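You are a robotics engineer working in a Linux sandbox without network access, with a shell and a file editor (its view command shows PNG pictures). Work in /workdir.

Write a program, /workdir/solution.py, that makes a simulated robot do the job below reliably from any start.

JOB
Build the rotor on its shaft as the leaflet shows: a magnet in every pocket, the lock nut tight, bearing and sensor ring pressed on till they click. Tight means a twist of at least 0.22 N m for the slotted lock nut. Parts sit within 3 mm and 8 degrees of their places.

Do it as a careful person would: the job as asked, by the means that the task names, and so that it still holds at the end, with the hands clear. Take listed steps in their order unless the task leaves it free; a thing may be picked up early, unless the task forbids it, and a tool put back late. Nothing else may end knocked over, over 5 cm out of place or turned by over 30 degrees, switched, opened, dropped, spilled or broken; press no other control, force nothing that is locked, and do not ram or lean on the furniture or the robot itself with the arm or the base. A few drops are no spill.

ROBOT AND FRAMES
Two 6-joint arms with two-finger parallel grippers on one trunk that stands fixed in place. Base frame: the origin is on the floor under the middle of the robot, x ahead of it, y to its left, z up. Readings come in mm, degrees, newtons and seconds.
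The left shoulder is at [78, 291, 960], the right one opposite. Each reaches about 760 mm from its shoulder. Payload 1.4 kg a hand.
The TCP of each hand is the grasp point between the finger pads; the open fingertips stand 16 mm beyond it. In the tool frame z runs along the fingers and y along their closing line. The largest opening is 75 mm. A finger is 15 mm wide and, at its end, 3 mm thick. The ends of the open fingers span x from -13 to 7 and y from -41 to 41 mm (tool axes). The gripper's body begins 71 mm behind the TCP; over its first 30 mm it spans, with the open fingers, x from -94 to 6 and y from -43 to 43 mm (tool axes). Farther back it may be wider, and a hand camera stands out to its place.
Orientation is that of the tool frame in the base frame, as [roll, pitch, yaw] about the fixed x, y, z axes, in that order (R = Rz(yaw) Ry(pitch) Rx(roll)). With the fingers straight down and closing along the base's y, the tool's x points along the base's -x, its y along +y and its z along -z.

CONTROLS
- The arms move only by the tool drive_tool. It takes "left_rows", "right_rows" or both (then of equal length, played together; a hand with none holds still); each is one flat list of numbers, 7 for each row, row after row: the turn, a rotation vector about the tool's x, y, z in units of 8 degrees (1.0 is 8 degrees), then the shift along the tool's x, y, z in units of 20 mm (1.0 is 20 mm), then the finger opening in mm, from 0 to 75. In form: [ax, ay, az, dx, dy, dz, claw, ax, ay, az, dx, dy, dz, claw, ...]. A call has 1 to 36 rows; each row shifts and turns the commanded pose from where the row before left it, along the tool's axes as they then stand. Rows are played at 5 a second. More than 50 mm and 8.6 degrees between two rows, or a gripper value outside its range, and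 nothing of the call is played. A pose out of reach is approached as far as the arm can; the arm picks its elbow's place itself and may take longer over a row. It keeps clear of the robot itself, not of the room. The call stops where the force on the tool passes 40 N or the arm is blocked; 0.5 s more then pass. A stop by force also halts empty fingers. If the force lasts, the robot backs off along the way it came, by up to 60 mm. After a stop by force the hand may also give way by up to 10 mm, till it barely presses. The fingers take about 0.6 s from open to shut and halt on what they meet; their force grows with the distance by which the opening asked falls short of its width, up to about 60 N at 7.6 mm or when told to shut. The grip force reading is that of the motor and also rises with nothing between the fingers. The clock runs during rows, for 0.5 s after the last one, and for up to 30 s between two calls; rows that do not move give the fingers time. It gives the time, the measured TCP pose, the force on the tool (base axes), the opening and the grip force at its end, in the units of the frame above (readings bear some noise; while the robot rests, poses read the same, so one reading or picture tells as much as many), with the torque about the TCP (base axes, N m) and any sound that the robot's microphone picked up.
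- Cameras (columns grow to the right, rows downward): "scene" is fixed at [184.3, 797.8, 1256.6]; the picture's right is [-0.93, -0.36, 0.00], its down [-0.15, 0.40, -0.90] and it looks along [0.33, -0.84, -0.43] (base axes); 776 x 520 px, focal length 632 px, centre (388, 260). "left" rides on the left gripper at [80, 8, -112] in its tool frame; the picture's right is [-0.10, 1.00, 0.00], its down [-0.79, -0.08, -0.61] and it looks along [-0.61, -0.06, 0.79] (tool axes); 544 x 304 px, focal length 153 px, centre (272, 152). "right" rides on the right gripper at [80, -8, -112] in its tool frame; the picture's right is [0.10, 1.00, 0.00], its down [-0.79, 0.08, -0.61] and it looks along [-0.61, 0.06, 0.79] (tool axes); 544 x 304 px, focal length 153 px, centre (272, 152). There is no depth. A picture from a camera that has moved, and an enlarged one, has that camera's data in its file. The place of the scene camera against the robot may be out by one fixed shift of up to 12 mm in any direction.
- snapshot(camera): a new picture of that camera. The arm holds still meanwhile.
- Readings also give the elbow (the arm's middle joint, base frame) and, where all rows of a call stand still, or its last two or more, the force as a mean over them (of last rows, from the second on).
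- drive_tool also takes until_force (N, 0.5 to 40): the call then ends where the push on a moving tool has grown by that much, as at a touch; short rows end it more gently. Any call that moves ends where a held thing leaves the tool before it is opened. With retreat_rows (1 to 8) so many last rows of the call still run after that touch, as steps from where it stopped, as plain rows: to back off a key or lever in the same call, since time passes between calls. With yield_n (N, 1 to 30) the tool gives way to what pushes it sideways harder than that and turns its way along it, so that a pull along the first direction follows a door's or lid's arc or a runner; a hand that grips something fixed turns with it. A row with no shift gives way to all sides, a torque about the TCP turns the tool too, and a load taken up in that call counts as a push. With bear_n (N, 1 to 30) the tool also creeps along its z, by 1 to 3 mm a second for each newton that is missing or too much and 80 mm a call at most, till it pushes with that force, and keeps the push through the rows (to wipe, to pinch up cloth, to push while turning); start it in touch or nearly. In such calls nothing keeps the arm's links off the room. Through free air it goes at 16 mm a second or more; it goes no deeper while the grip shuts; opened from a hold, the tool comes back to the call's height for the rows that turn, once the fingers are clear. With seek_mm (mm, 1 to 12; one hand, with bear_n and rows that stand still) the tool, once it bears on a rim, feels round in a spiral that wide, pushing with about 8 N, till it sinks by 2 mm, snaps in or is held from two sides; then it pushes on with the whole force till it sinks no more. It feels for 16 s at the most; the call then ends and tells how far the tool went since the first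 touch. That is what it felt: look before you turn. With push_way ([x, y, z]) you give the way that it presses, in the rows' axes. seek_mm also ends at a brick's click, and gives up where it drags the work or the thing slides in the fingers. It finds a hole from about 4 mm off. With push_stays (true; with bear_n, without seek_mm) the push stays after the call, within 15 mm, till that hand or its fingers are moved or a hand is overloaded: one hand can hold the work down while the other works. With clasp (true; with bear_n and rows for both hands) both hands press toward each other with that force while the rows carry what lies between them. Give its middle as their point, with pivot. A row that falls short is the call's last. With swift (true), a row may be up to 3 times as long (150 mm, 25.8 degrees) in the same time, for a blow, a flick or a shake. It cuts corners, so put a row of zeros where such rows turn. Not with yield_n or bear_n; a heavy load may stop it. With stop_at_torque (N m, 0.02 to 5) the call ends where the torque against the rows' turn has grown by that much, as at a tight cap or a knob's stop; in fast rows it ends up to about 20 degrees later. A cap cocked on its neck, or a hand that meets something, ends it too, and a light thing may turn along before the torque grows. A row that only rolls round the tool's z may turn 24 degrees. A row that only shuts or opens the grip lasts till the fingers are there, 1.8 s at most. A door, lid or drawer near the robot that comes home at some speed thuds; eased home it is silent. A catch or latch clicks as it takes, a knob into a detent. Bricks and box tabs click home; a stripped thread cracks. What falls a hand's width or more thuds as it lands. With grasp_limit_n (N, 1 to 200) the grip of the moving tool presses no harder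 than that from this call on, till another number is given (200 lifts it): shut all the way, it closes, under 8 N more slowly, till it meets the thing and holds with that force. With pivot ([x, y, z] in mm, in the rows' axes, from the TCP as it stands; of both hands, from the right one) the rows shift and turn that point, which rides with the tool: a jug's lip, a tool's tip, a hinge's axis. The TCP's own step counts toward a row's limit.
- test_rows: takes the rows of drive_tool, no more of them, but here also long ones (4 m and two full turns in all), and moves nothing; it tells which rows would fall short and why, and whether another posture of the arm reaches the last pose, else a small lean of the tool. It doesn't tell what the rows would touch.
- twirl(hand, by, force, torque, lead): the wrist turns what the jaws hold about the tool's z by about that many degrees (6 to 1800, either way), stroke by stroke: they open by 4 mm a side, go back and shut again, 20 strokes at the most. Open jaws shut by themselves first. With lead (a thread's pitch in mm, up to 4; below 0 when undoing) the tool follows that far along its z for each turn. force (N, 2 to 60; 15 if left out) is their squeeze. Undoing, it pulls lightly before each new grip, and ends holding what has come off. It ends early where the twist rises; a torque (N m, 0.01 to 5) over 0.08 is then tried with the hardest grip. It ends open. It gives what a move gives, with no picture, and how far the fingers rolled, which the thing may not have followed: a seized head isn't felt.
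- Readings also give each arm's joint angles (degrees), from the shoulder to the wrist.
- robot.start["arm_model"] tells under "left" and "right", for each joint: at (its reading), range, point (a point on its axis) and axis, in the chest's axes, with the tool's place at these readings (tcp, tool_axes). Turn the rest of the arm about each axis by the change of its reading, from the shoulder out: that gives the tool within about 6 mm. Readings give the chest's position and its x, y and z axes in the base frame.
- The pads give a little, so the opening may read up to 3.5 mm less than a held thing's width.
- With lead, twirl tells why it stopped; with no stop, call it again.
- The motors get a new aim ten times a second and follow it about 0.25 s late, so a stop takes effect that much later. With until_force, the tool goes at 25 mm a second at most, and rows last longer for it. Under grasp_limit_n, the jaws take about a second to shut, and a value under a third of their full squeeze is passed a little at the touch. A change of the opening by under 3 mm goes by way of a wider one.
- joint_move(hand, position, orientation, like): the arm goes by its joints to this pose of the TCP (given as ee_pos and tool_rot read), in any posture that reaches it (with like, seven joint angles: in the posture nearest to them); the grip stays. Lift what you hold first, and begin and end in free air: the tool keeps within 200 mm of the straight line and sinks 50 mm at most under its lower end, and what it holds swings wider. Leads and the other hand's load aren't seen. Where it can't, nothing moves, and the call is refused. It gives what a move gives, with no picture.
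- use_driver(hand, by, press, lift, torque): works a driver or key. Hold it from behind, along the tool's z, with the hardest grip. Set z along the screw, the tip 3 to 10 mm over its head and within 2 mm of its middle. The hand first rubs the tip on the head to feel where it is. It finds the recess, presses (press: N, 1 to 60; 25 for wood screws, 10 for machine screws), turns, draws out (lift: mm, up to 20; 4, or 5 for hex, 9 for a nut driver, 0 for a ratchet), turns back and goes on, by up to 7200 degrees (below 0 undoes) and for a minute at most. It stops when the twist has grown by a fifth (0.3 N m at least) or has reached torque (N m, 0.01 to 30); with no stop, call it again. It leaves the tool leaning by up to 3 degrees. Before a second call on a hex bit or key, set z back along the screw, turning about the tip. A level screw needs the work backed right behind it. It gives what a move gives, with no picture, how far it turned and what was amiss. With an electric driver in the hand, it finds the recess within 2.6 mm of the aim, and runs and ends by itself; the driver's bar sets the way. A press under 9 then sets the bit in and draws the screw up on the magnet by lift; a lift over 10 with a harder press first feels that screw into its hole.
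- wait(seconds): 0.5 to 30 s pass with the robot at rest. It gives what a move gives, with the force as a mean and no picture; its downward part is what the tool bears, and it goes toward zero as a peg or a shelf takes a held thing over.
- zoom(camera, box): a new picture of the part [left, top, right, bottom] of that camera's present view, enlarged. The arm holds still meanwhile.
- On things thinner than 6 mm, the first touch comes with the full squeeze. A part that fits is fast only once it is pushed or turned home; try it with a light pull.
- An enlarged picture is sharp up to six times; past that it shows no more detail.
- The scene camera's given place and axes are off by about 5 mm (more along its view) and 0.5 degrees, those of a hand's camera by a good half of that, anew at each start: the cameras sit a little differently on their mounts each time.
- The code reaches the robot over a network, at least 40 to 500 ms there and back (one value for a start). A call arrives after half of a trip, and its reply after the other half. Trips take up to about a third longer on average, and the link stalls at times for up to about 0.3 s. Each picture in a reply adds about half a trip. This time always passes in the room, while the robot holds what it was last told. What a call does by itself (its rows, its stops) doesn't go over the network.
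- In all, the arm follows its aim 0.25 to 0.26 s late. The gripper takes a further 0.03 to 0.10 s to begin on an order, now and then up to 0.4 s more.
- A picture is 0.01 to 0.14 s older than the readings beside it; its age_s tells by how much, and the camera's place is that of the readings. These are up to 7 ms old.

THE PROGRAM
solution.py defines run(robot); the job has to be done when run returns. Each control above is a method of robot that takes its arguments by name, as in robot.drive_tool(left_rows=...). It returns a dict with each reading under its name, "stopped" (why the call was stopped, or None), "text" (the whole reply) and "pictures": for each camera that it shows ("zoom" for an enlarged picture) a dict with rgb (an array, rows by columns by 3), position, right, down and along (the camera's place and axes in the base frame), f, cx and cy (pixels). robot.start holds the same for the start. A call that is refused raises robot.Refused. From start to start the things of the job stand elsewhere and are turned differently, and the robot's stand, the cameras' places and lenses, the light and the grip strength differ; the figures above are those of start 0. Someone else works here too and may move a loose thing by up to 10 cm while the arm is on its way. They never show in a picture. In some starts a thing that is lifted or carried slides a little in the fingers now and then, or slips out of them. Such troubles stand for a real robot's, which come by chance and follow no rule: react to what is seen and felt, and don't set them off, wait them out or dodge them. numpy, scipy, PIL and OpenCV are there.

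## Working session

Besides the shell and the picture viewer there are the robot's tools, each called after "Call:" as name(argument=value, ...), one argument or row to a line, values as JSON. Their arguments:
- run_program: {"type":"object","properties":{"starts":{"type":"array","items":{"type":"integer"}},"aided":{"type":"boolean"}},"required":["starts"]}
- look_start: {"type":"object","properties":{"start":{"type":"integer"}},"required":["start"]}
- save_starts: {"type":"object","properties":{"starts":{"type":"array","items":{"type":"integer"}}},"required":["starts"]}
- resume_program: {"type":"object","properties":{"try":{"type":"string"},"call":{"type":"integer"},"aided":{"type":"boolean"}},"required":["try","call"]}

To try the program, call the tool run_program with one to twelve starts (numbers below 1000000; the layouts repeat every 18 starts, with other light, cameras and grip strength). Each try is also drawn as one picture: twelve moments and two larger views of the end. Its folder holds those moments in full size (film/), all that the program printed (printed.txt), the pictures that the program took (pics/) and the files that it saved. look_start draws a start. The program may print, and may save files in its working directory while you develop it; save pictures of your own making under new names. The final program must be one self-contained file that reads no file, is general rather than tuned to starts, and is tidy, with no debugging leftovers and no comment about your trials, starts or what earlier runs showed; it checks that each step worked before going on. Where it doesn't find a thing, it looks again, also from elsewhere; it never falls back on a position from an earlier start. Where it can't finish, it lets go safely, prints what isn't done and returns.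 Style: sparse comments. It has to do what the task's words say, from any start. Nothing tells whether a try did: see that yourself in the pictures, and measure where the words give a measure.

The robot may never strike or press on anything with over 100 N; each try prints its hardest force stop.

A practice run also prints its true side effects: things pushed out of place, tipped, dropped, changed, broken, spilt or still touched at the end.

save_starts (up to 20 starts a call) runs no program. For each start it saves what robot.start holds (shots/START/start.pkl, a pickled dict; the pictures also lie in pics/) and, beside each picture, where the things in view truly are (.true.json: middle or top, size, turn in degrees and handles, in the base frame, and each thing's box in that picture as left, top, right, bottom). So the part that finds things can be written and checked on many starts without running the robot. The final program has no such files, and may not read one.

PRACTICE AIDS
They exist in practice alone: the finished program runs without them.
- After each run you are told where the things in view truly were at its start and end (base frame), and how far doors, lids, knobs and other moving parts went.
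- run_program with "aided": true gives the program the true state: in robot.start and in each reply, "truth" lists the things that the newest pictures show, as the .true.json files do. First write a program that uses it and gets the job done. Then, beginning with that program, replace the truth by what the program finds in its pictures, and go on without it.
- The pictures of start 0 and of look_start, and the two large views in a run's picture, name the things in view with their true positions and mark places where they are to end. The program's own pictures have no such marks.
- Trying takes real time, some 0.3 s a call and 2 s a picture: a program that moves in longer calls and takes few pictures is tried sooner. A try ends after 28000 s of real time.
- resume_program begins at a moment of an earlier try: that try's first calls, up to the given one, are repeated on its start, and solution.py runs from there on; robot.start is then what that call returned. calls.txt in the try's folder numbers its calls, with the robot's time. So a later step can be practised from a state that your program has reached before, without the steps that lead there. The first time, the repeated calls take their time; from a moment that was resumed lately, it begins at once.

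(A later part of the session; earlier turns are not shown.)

```bash
cd /workdir; cat src/a_geom.py src/e_arm.py
```

```text
"""Builds the rotor on its shaft: disc, stack, magnets, stack, magnets, disc, nut, bearing, ring.

Lengths are in mm, angles in degrees. Parts are located by fitting their edges in the pictures.
"""
import collections
import contextlib
import itertools
import math

import cv2
import numpy as np
from numpy.linalg import inv, norm
from scipy.optimize import least_squares, linear_sum_assignment
from scipy.spatial import ConvexHull, cKDTree
from scipy.spatial.transform import Rotation

TABLE = 740.0
UP = np.array([0.0, 0.0, 1.0])


def note(*a):
    pass


class Trouble(Exception):
    """A step did not work out."""


class Hopeless(Exception):
    """The job cannot be finished."""


class Stopped(Trouble):
    """The robot ended a move early."""


# ---------------------------------------------------------------- geometry

def rot_x(a):
    c, s = math.cos(math.radians(a)), math.sin(math.radians(a))
    return np.array([[1, 0, 0], [0, c, -s], [0, s, c]])


def rot_y(a):
    c, s = math.cos(math.radians(a)), math.sin(math.radians(a))
    return np.array([[c, 0, s], [0, 1, 0], [-s, 0, c]])


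def rot_z(a):
    c, s = math.cos(math.radians(a)), math.sin(math.radians(a))
    return np.array([[c, -s, 0], [s, c, 0], [0, 0, 1]])


def rot(v):
    return cv2.Rodrigues(np.radians(np.asarray(v, float)))[0]


def rotvec(R):
    return Rotation.from_matrix(R).as_rotvec(degrees=True)


def frame(p=(0, 0, 0), R=None):
    M = np.eye(4)
    M[:3, 3] = p
    if R is not None:
        M[:3, :3] = R
    return M


def upright(x, y, z, yaw=0.0):
    return frame((x, y, z), rot_z(yaw))


def twist(x):
    return frame(x[:3], rot(x[3:6]))


def untwist(M):
    return np.r_[M[:3, 3], rotvec(M[:3, :3])]


def apply(M, P):
    return np.asarray(P, float) @ M[:3, :3].T + M[:3, 3]


def raised(M, dz):
    return frame((0, 0, dz)) @ M


def yaw_of(M):
    return math.degrees(math.atan2(M[1, 0] - M[0, 1], M[0, 0] + M[1, 1]))


def tilt_of(M):
    return math.degrees(math.acos(min(1.0, M[2, 2])))


def headed(grip):
    """A frame in the tool's axes, turned about its z till its x is along the hand's heading."""
    return grip @ upright(0, 0, 0, math.degrees(math.atan2(-grip[1, 0], grip[1, 1])))


def lattice(*axes):
    return np.array(list(itertools.product(*axes)), float)


def wrap(a, period=360.0):
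    return (a + period / 2) % period - period / 2


def between(A, B, t):
    return A @ twist(untwist(inv(A) @ B) * t)


# ---------------------------------------------------------------- kinematics

DOWN = np.diag([-1.0, 1.0, -1.0])
SHOULDER = {"left": np.array([60.0, 300.0, 960.0]), "right": np.array([60.0, -300.0, 960.0])}
WRIST_TO_TCP = np.array([44.0, 0.0, 166.3])
UPPER_ARM, FOREARM, WRIST_LINK = 264.0, np.array([245.0, 0.0, 60.0]), 74.0
Q_MIN = np.array([-100.0, -88.0, 26.0, -88.0, -88.0, -118.0])
Q_MAX = np.array([100.0, 118.0, 170.0, 88.0, 88.0, 118.0])


def leaning(yaw, lean):
    """Tool axes with a level closing line and the fingers pointing down and towards yaw."""
    return rot_z(yaw) @ DOWN @ rot_y(-lean)


def links(side, q):
    """Shoulder, elbow, first and second wrist joint, and the tool's pose."""
    swing, pitch = rot_z(q[0]), rot_y(q[1] + q[2] + q[3] - 180)
    shoulder = SHOULDER[side] + swing[:, 0] * 20
    elbow = shoulder + swing @ rot_y(q[1])[:, 2] * UPPER_ARM
    knuckle = elbow + swing @ rot_y(q[1] + q[2] - 90) @ FOREARM
    wrist = knuckle - swing @ pitch[:, 2] * WRIST_LINK
    R = swing @ pitch @ rot_x(q[4]) @ rot_z(q[5]) @ DOWN
    return shoulder, elbow, knuckle, wrist, frame(wrist + R @ WRIST_TO_TCP, R)


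def forward(side, q):
    return links(side, q)[4]


def inverse(side, M):
    w = M[:3, 3] - M[:3, :3] @ WRIST_TO_TCP - SHOULDER[side]
    swing = math.degrees(math.atan2(w[1], w[0]))
    R = rot_z(-swing) @ M[:3, :3] @ DOWN
    pitch = math.atan2(R[0, 2], R[2, 2])
    x = math.hypot(w[0], w[1]) - 20 + WRIST_LINK * math.sin(pitch)
    z = w[2] + WRIST_LINK * math.cos(pitch)
    fore = math.hypot(FOREARM[0], FOREARM[2])
    c = (x * x + z * z - UPPER_ARM ** 2 - fore ** 2) / (2 * UPPER_ARM * fore)
    if abs(c) > 1:
        return None
    bend = math.acos(c)
    q2 = math.atan2(x, z) - math.atan2(fore * math.sin(bend), UPPER_ARM + fore * c)
    q3 = bend + math.atan2(FOREARM[2], FOREARM[0])
    q5 = -math.asin(max(-1.0, min(1.0, R[1, 2])))
    q6 = math.atan2(R[1, 0], R[1, 1])
    return np.degrees([math.radians(swing), q2, q3, pitch + math.pi - q2 - q3, q5, q6])


def margin(q):
    return -99.0 if q is None else float(min((q - Q_MIN).min(), (Q_MAX - q).min()))


def bearing_from(side, p):
    d = np.asarray(p)[:2] - SHOULDER[side][:2]
    return math.degrees(math.atan2(d[1], d[0]))


# ---------------------------------------------------------------- one arm

PLAY = np.array([0.18, 0.0, 0.0, 0.06, 0.16, 0.18])
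FRICTION_LAG = np.array([0.35, 1.25, 1.1, 0.9, 0.8, 0.85])
STIFFNESS = np.array([1.4, 1.4, 1.4, 0.175, 0.175, 0.175])  # N m per degree
USUAL_SAG = np.array([0.0, 0.0, 0.2, 0.4, 0.35, 0.0])  # degrees per N m
PARK = np.array([0.0, -12.0, 100.0, 75.0, 0.0, 0.0])
FINGERS_DOWN = np.array([0.0, 10.0, 85.0, 85.0, 0.0, 0.0])
# An arm's errors: joint offsets, joint sag, a twist of the tool, a shift of the base.
ERROR_SPREAD = np.r_[0.5, 1, 1, 3, 3, 4, [0.15] * 6, [0.7] * 3, [0.25] * 3, [30] * 3]


def jacobian(side, q, point):
    """Shift (mm) and turn (degrees) of a point on the tool, in base axes, for one degree of each joint."""
    shoulder, elbow, knuckle, wrist, M = links(side, q)
    swing = rot_z(q[0])
    axes = np.array([UP, swing[:, 1], swing[:, 1], swing[:, 1],
                     swing @ rot_y(q[1] + q[2] + q[3] - 180)[:, 0], -M[:3, 2]])
    pivots = np.array([SHOULDER[side], shoulder, elbow, knuckle, wrist, wrist])
    return np.vstack([np.radians(np.cross(axes, apply(M, point) - pivots)).T, axes.T])


def yielding(side, q, force, point=(0, 0, 0)):
    """How far the joints give way to a force on the tool."""
    return np.degrees(jacobian(side, q, point)[:3].T @ force) / 1000 / STIFFNESS


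def own_weight(side, q):
    """Rough joint torques (N m) from the arm's own weight."""
    shoulder, elbow, knuckle, wrist, M = links(side, q)
    out, across = rot_z(q[0])[:, 0], rot_z(q[0])[:, 1]
    hand = apply(M, [-40, 0, -100])
    masses = [((shoulder + elbow) / 2, 1.0), ((elbow + knuckle) / 2, 1.0), ((knuckle + wrist) / 2, 0.5), (hand, 0.8)]
    pitch = [sum(m * (c - p) @ out for c, m in masses[i:]) for i, p in enumerate((shoulder, elbow, knuckle))]
    roll = -0.8 * ((hand - wrist) @ across) * math.cos(math.radians(q[1] + q[2] + q[3] - 180))
    return np.array([0, *pitch, roll, 0]) * 9.81e-3


class Arm:
    """Tracks what was commanded, where the links truly are, and how friction makes them trail."""

    def __init__(self, robot, side):
        self.robot, self.side = robot, side
        self.errors = np.zeros(len(ERROR_SPREAD))
        self.mount = MOUNT[side]
        self.lag = {1: FRICTION_LAG.copy(), -1: FRICTION_LAG.copy()}
        self.play, self.way = np.zeros(6), np.ones(6)
        self.opening, self.weight = 75.0, 0.0
        self.held, self.grip = None, None
        self.clicked = False
        self.q, self.other = None, None
        self.read(robot.start)
        self.aim = self.q.copy()

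    def read(self, reply):
        R = Rotation.from_euler("xyz", reply[self.side + "_tool_rot"], degrees=True).as_matrix()
        q = inverse(self.side, frame(reply[self.side + "_ee_pos"], R))
        if q is not None:
            if self.q is not None:
                self.play = np.clip(self.play + q - self.q, -PLAY, PLAY)
            self.q = q
        self.width = reply[self.side + "_gripper_width"]
        self.angles = [float(a) for a in reply[self.side + "_joint angles"]]
        self.torque = reply[self.side + "_ft_torque"][2]
        self.clicked |= any(word in str(reply.get("heard")) for word in ("snap", "click"))
        return reply

    @property
    def joints(self):
        return self.q - self.play

    def bend(self, q, errors):
        return errors[:6] + (USUAL_SAG + errors[6:12]) * own_weight(self.side, q)

    def pose_at(self, q, errors=None):
        errors = self.errors if errors is None else errors
        return frame(errors[18:]) @ forward(self.side, q + self.bend(q, errors)) @ twist(errors[12:18])

    @property
    def pose(self):
        return self.pose_at(self.joints)

    @property
    def facing(self):
        return headed(self.grip)

    def solve(self, M):
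        true = inverse(self.side, frame(-self.errors[18:]) @ M @ inv(twist(self.errors[12:18])))
        if true is None:
            return None
        return true - self.bend(true - self.bend(true, self.errors), self.errors)

    def lifted(self, q, z):
        """These joint angles with the shoulder raised till the tool is at least so high."""
        p = self.pose_at(q)[:3, 3] - SHOULDER[self.side]
        return q - [0, max(0.0, math.degrees((z - SHOULDER[self.side][2] - p[2]) / norm(p))), 0, 0, 0, 0]

    def hinges(self):
        return np.array(links(self.side, self.joints + self.bend(self.joints, self.errors))[:4]) + self.errors[18:]

    def blockers(self):
        """The hand and the links, as they hide things from another camera."""
        shapes = [(HandShape(self.width, 4), self.pose)]
        for a, b in itertools.pairwise(self.hinges()):
            R = Rotation.align_vectors([b - a], [UP])[0].as_matrix()
            shapes.append((Cylinder(48, -35, norm(b - a) + 35), frame(a, R)))
        return shapes

    def sag(self, q):
        return yielding(self.side, q, -UP * self.weight)

    def rows(self, a, b):
        step = untwist(inv(forward(self.side, a)) @ forward(self.side, b))
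        if norm(step[:3]) < 49 and norm(step[3:]) < 8.5:
            return [[*(step[3:] / 8), *(step[:3] / 20)]]
        return self.rows(a, (a + b) / 2) + self.rows((a + b) / 2, b)

    def send(self, aims, openings=None, **options):
        """Commands these joint angles, one row each."""
        openings = [self.opening] * len(aims) if openings is None else openings
        aims = [self.aim, *np.clip(aims, Q_MIN - [0, 0, 2, 0, 0, 0], Q_MAX)]
        rows = [[*row, opening] for a, b, opening in zip(aims, aims[1:], openings) for row in self.rows(a, b)]
        for i in range(0, len(rows), 36):
            flat = [float(x) for row in rows[i:i + 36] for x in row]
            reply = self.read(self.robot.drive_tool(**{self.side + "_rows": flat}, **options))
            self.aim, self.opening = aims[-1], flat[-1]
            stopped = reply["stopped"] or "out of reach" in reply["text"]
            if stopped:
                self.other.read(reply)
                for arm in (self, self.other):
                    arm.aim = arm.q - arm.sag(arm.q)
            if self.held and (self.width < 0.8 or "left the tool" in reply["text"]):
                part = self.unload()
                part.lose()
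                raise Trouble(f"a {part.kind} slipped out of the {self.side} hand")
            if stopped:
                if self.weight > 1:
                    self.renew(self.rest())
                raise Stopped(f"the {self.side} arm was stopped")

    def unload(self):
        part, part.pose = self.held, self.pose @ self.grip
        self.held, self.weight = None, 0.0
        return part

    def drag(self, q):
        """The shoulder's friction grows with its load."""
        return np.array([1, 0.24 + 0.12 * (1 + self.weight / 12) * abs(own_weight(self.side, q)[1]), 1, 1, 1, 1])

    def rest(self):
        """The command under which friction holds the arm where it is, with no push."""
        return self.q + (self.lag[1] - self.lag[-1]) / 2 * self.drag(self.q) - self.sag(self.q)

    def lead(self, path, moving=True):
        """Commands that make the links follow a path of joint angles in spite of friction and play."""
        aims, last = [], self.joints
        slack = self.aim - self.q + self.sag(self.q)
        way, stirred = self.way.copy(), np.zeros(6, bool)
        for q in path:
            go = (abs(q - last) > 0.02) & moving
            way, last, stirred = np.where(go, np.sign(q - last), way), np.where(go, q, last), stirred | go
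            lag = np.where(way > 0, self.lag[1], self.lag[-1]) * self.drag(q)
            lag = np.where(abs(q - self.joints) < 0.5, np.maximum(lag, way * slack), lag)
            aims.append(np.where(stirred, q + way * (PLAY + lag) - self.sag(q), self.rest()))
        self.way = way
        return aims

    def follow(self, path, speed=40.0, moving=True, learn=True, ease=0.8, opening=None):
        """Moves through these joint angles, easing in and out; speed is in mm per row. A new opening is taken halfway."""
        path = np.vstack([self.joints, path])
        poses = [forward(self.side, q) for q in path]
        steps = [untwist(inv(a) @ b) for a, b in itertools.pairwise(poses)]
        marks = np.cumsum([0] + [max(norm(s[:3]) / speed, norm(s[3:]) / 7.5, 1e-6) for s in steps])
        n = math.ceil((1 + ease / 2) * marks[-1]) + 1
        t = np.arange(1, n + 1) / n
        t = ((1 - ease) * t + ease * t * t * (3 - 2 * t)) * marks[-1]
        before = self.q
        aims = self.lead(np.array([np.interp(t, marks, column) for column in path.T]).T, moving)
        openings = None if opening is None else [self.opening] * (n // 2 - 1) + [float(opening)] * (n - n // 2 + 3)
        self.send(aims + aims[-1:] * 2, openings)
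        if learn:
            trail = (self.aim - self.q + self.sag(self.q)) * self.way / self.drag(self.q)
            for j in np.flatnonzero((self.q - before) * self.way > 0.25):
                lag = self.lag[self.way[j]]
                lag[j] += 0.3 * np.clip(trail[j] - lag[j], -0.5, 0.5)

    def line(self, goal):
        """Joint angles along the straight way from here to this pose."""
        start = self.pose
        step = untwist(inv(start) @ goal)
        n = max(1, math.ceil(norm(step[:3]) / 6), math.ceil(norm(step[3:]) / 4))
        path = [self.solve(between(start, goal, k / n)) for k in range(1, n + 1)]
        if min(map(margin, path)) < 0:
            raise Trouble("a pose is out of reach")
        return path

    def move(self, goal, speed=15.0, learn=True):
        self.follow(self.line(goal), speed, learn=learn)

    def rise(self, by):
        """Goes straight up, or as nearly so as the arm can."""
        goal = raised(self.pose, by)
        try:
            path = self.line(goal)
        except Trouble:
            path = [self.joints - np.eye(6)[1] * self.drift(np.zeros(3))[1] * by]
        try:
            self.follow(path, 15)
        except Stopped:
            if (goal - self.pose)[2, 3] > by / 2:
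                raise

    def step_for(self, point, shift, turn=0.0, moving=(1, 3, 4, 5)):
        """The change of the joints that shifts a point on the tool; the elbow and the swing are left alone."""
        if norm(shift[:2]) > 16 or abs(shift[2]) > 22:
            raise Trouble(f"the {self.side} hand is far off its aim")
        J = jacobian(self.side, self.joints, point)
        weight = np.array([1, 1, 1 if 1 in moving else 0.1, 0.03, 0.03, 0.5])
        step = np.zeros(6)
        step[list(moving)] = np.linalg.lstsq(J[:, moving] * weight[:, None], np.r_[shift, 0, 0, turn] * weight, None)[0]
        return step

    def drift(self, point):
        """How a point on the tool moves as the shoulder alone lowers it by 1 mm."""
        way = np.cross(rot_z(self.q[0])[:, 1], apply(self.pose, point) - self.hinges()[0])
        return way / -way[2], math.degrees(1 / -way[2])

    def lower(self, point, by):
        shoulder = np.eye(6)[1]
        self.follow([self.joints + shoulder * self.drift(point)[1] * by], 3, shoulder > 0, learn=False)

    def trim(self, point, miss, turn=0.0):
        """A small correction of a point on the tool: by the wrist, and by the shoulder for the height."""
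        step = self.step_for(point, miss, turn, (1, 3, 4, 5) if abs(miss[2]) > 1 else (3, 4, 5))
        self.follow([self.joints + step], moving=abs(step) > [0, 0, 0, 0.025, 0.035, 0.15], learn=False)

    def press(self, point, force):
        """Bears straight down on a point with this force, then eases off."""
        push = yielding(self.side, self.q, -UP * force, point)
        with contextlib.suppress(Stopped):
            self.send([self.rest() + push * k for k in np.linspace(0.1, 1.2, 12).clip(max=1)])
        self.ease()

    def ease(self):
        self.send(np.linspace(self.aim, self.rest(), 5)[1:])

    def jump(self, q):
        """An absolute command. Rows add up with small errors; after this the command is known again."""
        M = forward(self.side, q)
        angles = Rotation.from_matrix(M[:3, :3]).as_euler("xyz", degrees=True)
        self.read(self.robot.joint_move(hand=self.side, position=M[:3, 3].tolist(), orientation=angles.tolist(), like=self.angles))
        self.aim = np.array(q, float)

    def renew(self, aim):
        with contextlib.suppress(self.robot.Refused):
            self.jump(aim)

    def settle(self):
        self.read(self.robot.wait(seconds=0.8))

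    def fingers(self, opening, limit=None):
        options = {} if limit is None else {"grasp_limit_n": limit}
        self.send([self.aim] * 3, [float(opening)] * 3, **options)
```

```bash
cd /workdir; cat src/f_job.py
```

```text
# ---------------------------------------------------------------- the bench

NEEDED = {"tray": 2, "stack": 2, "disc": 2, "bearing": 1, "ring": 1, "nut": 1}
LEAST_SCORE = {"ring": 0.5, "tray": 0.8, "magnet": 0.52}


class Part:
    def __init__(self, kind, pose):
        self.kind, self.pose = kind, pose
        self.shape = FIXTURE if kind == "fixture" else SHAPES[kind]
        self.built, self.lost = kind == "fixture", False
        self.sided = kind == "stack"  # whether its top can be told from its underside
        self.tray, self.slot = None, None
        self.empty = list(range(6)) if kind == "stack" else []
        self.tried, self.finds = [], []

    @property
    def middle(self):
        return apply(self.pose, UP * self.shape.height / 2)

    @property
    def spot(self):
        return self.middle[:2]

    @property
    def foot(self):
        return np.r_[self.spot, self.outer_points()[:, 2].min()]

    @property
    def askew(self):
        return tilt_of(self.pose) > 5

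    def turned_up(self, pose, up=UP):
        """Of the two poses that a part with like ends can be said to have, the one whose top is nearer to up."""
        return pose @ turned_over(self.shape.height) if not self.sided and pose[:3, 2] @ up < 0 else pose

    def take_as_upside_down(self):
        self.pose, self.sided, self.built = self.pose @ turned_over(self.shape.height), True, False

    def lose(self):
        self.lost, self.tray, self.sided = True, None, self.kind == "stack"

    def outer_points(self):
        return apply(self.pose, self.shape.cloud()[::7])


def levelled(M, z=TABLE):
    return upright(M[0, 3], M[1, 3], z, yaw_of(M))


def zoom_box(view, points, most=6.0):
    uv = view.project(points)
    low, high = uv.min(0), uv.max(0)
    half = view.size / 2 * np.clip(((high - low) / view.size).max(), 1 / most, 1)
    middle = np.clip((low + high) / 2, half, view.size - half)
    return [float(x) for x in (*(middle - half), *(middle + half))]


def padded(points, pad):
    return np.vstack([points + pad * d for d in np.vstack([np.eye(3), -np.eye(3)])])


class Bench:
    """What stands where, and the two arms that work on it."""

    def __init__(self, robot):
        self.robot = robot
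        self.arms = {side: Arm(robot, side) for side in SHOULDER}
        self.arms["left"].other, self.arms["right"].other = self.arms["right"], self.arms["left"]
        self.lens = {name: View(picture) for name, picture in robot.start["pictures"].items()}
        u, _, vt = np.linalg.svd(self.lens["scene"].camera[:3, :3])
        self.lens["scene"].camera[:3, :3] = u @ vt
        self.parts, self.fixture, self.leaflet, self.table = [], None, None, None

    def all(self, kind, built=False):
        return [p for p in self.parts if p.kind == kind and p.built == built]

    def standing(self):
        held = [arm.held for arm in self.arms.values()]
        return [p for p in self.parts if p not in held and not p.lost]

    def off_table(self, spots):
        return (spots @ self.table[:, :2].T + self.table[:, 2]).max(-1)

    # ---- looking

    def look(self, camera, points=None, most=6.0):
        """A picture from this camera, enlarged on the given points."""
        lens, arm = self.lens[camera], self.arms.get(camera)
        if arm:
            lens.camera = arm.pose @ arm.mount
        if points is None:
            picture = self.robot.snapshot(camera=camera)["pictures"][camera]
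        else:
            picture = self.robot.zoom(camera=camera, box=zoom_box(lens, points, most))["pictures"]["zoom"]
        view = View(picture, lens.camera.copy())
        if arm:
            view.blockers.append((HandShape(arm.width), arm.pose))
        for other in self.arms.values():
            if other is not arm:
                view.blockers += other.blockers()
        if self.leaflet is not None:
            view.blockers.append((Leaflet(), self.leaflet))
        return view

    def blockers(self, *but):
        return [(p.shape, p.pose) for p in self.parts if p not in but and not p.lost]

    def identify(self, camera, kind, spot):
        """Takes a close look at a place, and gives the pose if a thing of this kind lies there."""
        part = Part(kind, upright(*spot, TABLE))
        view = self.look(camera, padded(part.outer_points(), 25), 4)
        sigma = [25, 25, 3 if self.leaflet is not None else 10, 1, 1, 10]
        fit = locate(view, part.shape, part.pose, sigma, 16, turns(part.shape.symmetry, 6), self.blockers(), 6)
        whole = len(part.shape.edges(apply(inv(fit.pose), view.camera[:3, 3])))
        if fit.score < LEAST_SCORE.get(kind, 0.62) or fit.count < (0.85 if kind == "tray" else 0.6) * whole:
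            return None
        if kind == "nut" and locate(view, SHAPES["bearing"], fit.pose, sigma, 4).score > fit.score:
            return None
        others = [p for p in self.standing() if p.kind != "magnet"]
        return None if any(norm(p.spot - fit.pose[:2, 3]) < p.shape.radius + 8 for p in others) else fit.pose

    def search(self, camera, kind, view):
        """The poses of things of this kind that the camera shows and that are not known yet."""
        for spot in candidates(view, tint_map(view), kind):
            if view.blocked(np.array([[*spot, TABLE + LOOKS[kind][3]]]), view.blockers + self.blockers()).any():
                continue
            if any(norm(p.spot - spot) < 25 for p in self.standing()):
                continue
            pose = self.identify(camera, kind, spot)
            if pose is not None:
                yield pose

    def strays(self, camera):
        """As bareness, with the known things left out."""
        view = self.look(camera)
        view.blockers += self.blockers()
        return bareness(view)

    def missing(self):
        return [kind for kind, n in NEEDED.items() if sum(p.kind == kind for p in self.parts) < n]

    def viewpoints(self):
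        """Moves the arms from one lookout to the next, giving the camera that has a new view."""
        yield "scene"
        for x, y, z, yaw in ((330, 200, 1010, -25), (330, 380, 1010, 20), (480, 200, 960, 0), (430, 60, 990, -10),
                             (470, 380, 940, -45)):
            for side, sign in (("left", 1), ("right", -1)):
                arm = self.arms[side]
                q = arm.solve(frame((x, y * sign, z), leaning(yaw * sign, 0 if x < 400 else 15)))
                if margin(q) > 2 and not arm.held:
                    self.travel(arm, q, 0)
                    yield side
            yield "scene"

    def survey(self):
        for arm in self.arms.values():
            arm.jump(self.park_joints(arm))
            arm.settle()
        for camera in self.viewpoints():
            pose = next(self.search(camera, "fixture", self.look(camera)), None)
            if pose is not None:
                break
        else:
            raise Trouble("the fixture was not found")
        self.fixture = Part("fixture", pose)
        self.parts = [self.fixture]
        views = self.calibrate()
        views.append(self.look("scene"))
        self.leaflet, _ = find_leaflet([(view, tint_map(view)) for view in views])
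        self.table = find_table(views)
        note("TABLE", GRID[self.off_table(GRID) < 0].min(0), GRID[self.off_table(GRID) < 0].max(0))
        for camera in self.viewpoints():
            view = self.look(camera)
            for kind in self.missing():
                for pose in self.search(camera, kind, view):
                    self.parts.append(Part(kind, levelled(pose)))
                    if kind not in self.missing():
                        break
            if not self.missing():
                break
        else:
            raise Trouble("not found: " + ", ".join(self.missing()))
        for tray in self.all("tray"):
            for slot in TRAY_SLOTS:
                magnet = Part("magnet", tray.pose @ slot)
                magnet.tray, magnet.slot = tray, slot
                self.parts.append(magnet)

    # ---- calibration

    def calibrate_mount(self, arm):
        """Finds the camera's place on the hand from the sight of the open fingers."""
        hand = HandShape(arm.width)
        view = self.look(arm.side, padded(apply(arm.pose, [(0, -50, 16), (0, 50, 16), (0, 0, -35)]), 8), 3)
        view.blockers = []
        fit = locate(view, hand, arm.pose, [5, 5, 5, 0.4, 0.4, 0.4], 12)
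        if fit.score > 0.7:
            arm.mount = inv(fit.pose) @ view.camera
        return fit.score > 0.7

    def lookouts(self, arm):
        centre = self.fixture.pose[:3, 3]
        out = bearing_from(arm.side, centre)
        for turn, lean, z, near in ((0, 0, 990, 230), (50, 15, 950, 90), (75, 25, 960, 70), (0, 40, 935, 70),
                                    (-70, 25, 960, 70), (-35, 10, 945, 110), (15, 5, 900, 180)):
            for back in range(near, 300, 15):
                p = centre - rot_z(out + turn / 2)[:, 0] * back
                q = arm.solve(frame((p[0], p[1], z), leaning(out + turn, lean)))
                if margin(q) > 3:
                    yield q
                    break

    def calibrate(self):
        """Fits each arm's joint errors, and the fixture's pose, to views of the fixture."""
        sightings, close_views, wide_views = [], [], []
        first = self.fixture.pose[:3, 3].copy()
        self.fixture.pose = levelled(self.fixture.pose)
        tilts = [twist([0, 0, 0, a, b, 0]) for a in (-4, -2, 0, 2, 4) for b in (-4, -2, 0, 2, 4)]
        for arm in self.arms.values():
            arm.fingers(75)
            calibrated = False
            for k, q in enumerate(list(self.lookouts(arm))):
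                self.travel(arm, q)
                calibrated = calibrated or self.calibrate_mount(arm)
                if k == 0:
                    wide_views.append((arm, arm.joints, self.look(arm.side)))
                pad = 50 if k < 2 else 20
                view = self.look(arm.side, padded(self.fixture.outer_points(), pad), 3)
                fit = locate(view, FIXTURE, self.fixture.pose, [20, 20, 20, 4, 4, 10], pad + 10, turns(90, 6))
                fit = locate(view, FIXTURE, fit.pose, [20, 20, 20, 4, 4, 10], 8, tilts, keep=4)
                if fit.score > 0.65 and calibrated:
                    sightings.append((arm, arm.joints, inv(arm.pose) @ fit.pose))
                    close_views.append((view, fit.pose))
                    self.adjust(sightings, first[:2])
            if sum(s[0] is arm for s in sightings) < 3:
                raise Trouble(f"the {arm.side} camera gets no clear view of the fixture")
        self.fixture.pose = self.fixture.pose @ upright(0, 0, 0, self.key_turn(close_views))
        self.park(arm)
        view = self.look("scene", padded(self.fixture.outer_points(), 30), 4)
        fit = locate(view, FIXTURE, self.fixture.pose, [12, 12, 12, 0.5, 0.5, 0.5], 25)
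        if fit.score > 0.65 and fit.count > 150:
            self.lens["scene"].camera[:3, 3] += (self.fixture.pose - fit.pose)[:3, 3]
        for arm, q, view in wide_views:
            view.camera = arm.pose_at(q) @ arm.mount
        return [view for _, _, view in wide_views]

    def adjust(self, sightings, rough_spot):
        arms = list(self.arms.values())

        def misfit(x):
            errors = dict(zip(arms, x[3:].reshape(2, -1)))
            rows = [(x[:2] - rough_spot) / 15] + [e / ERROR_SPREAD for e in errors.values()]
            rows += [(arm.pose_at(FINGERS_DOWN, e) - forward(arm.side, FINGERS_DOWN))[:3, 3] / 3 for arm, e in errors.items()]
            for arm, q, seen in sightings:
                d = untwist(inv(upright(x[0], x[1], TABLE, x[2])) @ arm.pose_at(q, errors[arm]) @ seen)
                d = np.r_[d[:5], wrap(d[5], 90)] / [0.6, 0.6, 0.5, 0.15, 0.15, 0.2]
                rows.append(d / (1 + d * d / 9) ** 0.25)
            return np.concatenate(rows)

        start = np.r_[self.fixture.spot, yaw_of(self.fixture.pose), arms[0].errors, arms[1].errors]
        x = least_squares(misfit, start, x_scale="jac", max_nfev=10).x
        self.fixture.pose = upright(x[0], x[1], TABLE, x[2])
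        arms[0].errors, arms[1].errors = x[3:].reshape(2, -1)
        note("CAL", x[:3], arms[0].errors[[0, 1, 2, 3, 4, 5, 18, 19, 20]], arms[1].errors[[0, 1, 2, 3, 4, 5, 18, 19, 20]])

    def key_turn(self, close_views):
        """Which of the four gaps between the bolts the shaft's black key faces."""
        darkness = {turn: [0.4] for turn in (0, 90, 180, 270)}
        key = np.array([(10.2, 0, z) for z in range(60, 106, 5)])
        for view, seen in close_views:
            base = apply(seen, circle(33, 14)[:, :3])
            light = np.median(view.sample(view.rgb, view.project(base)))
            for turn, marks in darkness.items():
                M = seen @ upright(0, 0, 0, turn - 90 * round(wrap(yaw_of(seen) - yaw_of(self.fixture.pose)) / 90))
                P = apply(M, key)
                P = P[~view.blocked(P, view.blockers + [(Cylinder(8.7, 38, 116), M)], 0.6)]
                if len(P) > 3:
                    marks.append(np.mean(view.sample(view.rgb, view.project(P)).mean(1) < 0.4 * light))
        return max(darkness, key=lambda turn: np.mean(darkness[turn]))

    # ---- getting about

    def obstacles(self, *but):
        clouds = [apply(p.pose, p.shape.cloud()) for p in self.standing() if p not in but]
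        if self.leaflet is not None:
            rim = [LEAFLET_SLOPE * t + [0, s * LEAFLET_HALF, 0] for s in (-1, 1) for t in range(0, 306, 8)]
            clouds.append(apply(self.leaflet, rim))
        return np.vstack(clouds) if clouds else np.zeros((0, 3))

    def floor(self, spot):
        """The height of whatever is uppermost at this spot."""
        cloud = self.obstacles()
        return cloud[norm(cloud[:, :2] - spot, axis=1) < 4.5, 2].max(initial=TABLE)

    def clearance(self, M, width, cloud, load=None):
        """Room between the hand at this pose and the things; the hand's body counts as 5 mm larger."""
        hand = HandShape(width)
        P = apply(inv(M), cloud)
        P = P[(abs(P - [0, 0, -85]) < [130, 90, 145]).all(1)]
        room = [25.0, room_to_stand(M)]
        if len(P):
            room += [hull.distance(P - shift).min() for hull, shift in hand.pieces]
            room += [hull.distance(P).min() - 5 for hull, _ in hand.body]
        corners = apply(M, hand.corners())
        room.append(corners[-32:, 2].min() - TABLE - 2)
        if load is not None:
            carried = apply(M, load)
            corners = np.vstack([corners, carried])
            if len(P):
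                room.append(norm(P[:, None] - load[None], axis=2).min() - 5)
        if self.leaflet is not None:
            room.append(Leaflet.face.distance(apply(inv(self.leaflet), corners)).min() - 3)
        return min(room)

    def park_joints(self, arm):
        return PARK + [35 if arm.side == "left" else -35, 0, 0, 0, 0, 0]

    def parked(self, arm):
        return abs(arm.joints - self.park_joints(arm)).max() < 6

    def park(self, arm):
        if not self.parked(arm):
            self.follow_route(arm, self.park_joints(arm))

    def travel(self, arm, goal, opening=None):
        """Takes the arm through free air to these joint angles, with the other one out of the way."""
        if margin(goal) < -2:
            raise Trouble("a pose is out of reach")
        for other in self.arms.values():
            if other is not arm:
                self.park(other)
        self.follow_route(arm, goal, opening)

    def route(self, arm, goal, opening):
        """The lowest path of joint angles that keeps clear of things, or else the one that comes nearest to it."""
        def drawn_in(q):
            return np.r_[q[0], PARK[1:4], q[4:]]

        start, lifted, cloud = arm.joints, arm.lifted, self.obstacles()
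        load = apply(arm.grip, arm.held.shape.cloud()[::23]) if arm.held else None
        widths = arm.width, arm.width if opening is None else opening

        def room(q, share):
            M = arm.pose_at(q)
            rooms = [self.clearance(M, width, cloud, load) for width in {widths[int(share > k)] for k in (0.25, 0.75)}]
            return min(*rooms, M[2, 3] - TABLE - 35)

        heights = (830, 900), (830, 930), (860, 860), (860, 950), (905, 905), (950, 950), (1010, 1010)
        routes = [[goal]] + [[lifted(start, a), lifted(goal, b), goal] for a, b in heights if arm.held or a == b]
        routes += [[lifted(start, z), drawn_in(start), drawn_in(goal), lifted(goal, z), goal] for z in (950, 0)]
        ends, best = (room(start, 0), room(goal, 1)), None
        for route in routes:
            path = [q for a, b in itertools.pairwise([start] + route)
                    for q in np.linspace(a, b, int(abs((b - a) * [1, 1, 0.7, 0.5, 0.4, 0.3]).max() / 1.5) + 2)[1:]]
            places = np.array([forward(arm.side, q)[:3, 3] for q in [start] + path])
            gone = np.cumsum(norm(np.diff(places, axis=0), axis=1))
            wanted = np.minimum(20, np.minimum(ends[0] + 0.15 * gone, ends[1] + 0.15 * (gone[-1] - gone))) - 2
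            spare = min(room(q, share) - w for q, share, w in zip(path, gone / (gone[-1] + 1e-6), wanted))
            if best is None or spare > best[0]:
                best = spare, path
            if spare >= 0:
                break
        return best[1]

    def follow_route(self, arm, goal, opening=None):
        try:
            arm.follow(self.route(arm, goal, opening), opening=opening)
        except Stopped:
            arm.jump(arm.lifted(arm.q, 960))
            arm.settle()
            raise
        if not arm.held:
            arm.renew(arm.aim)
```

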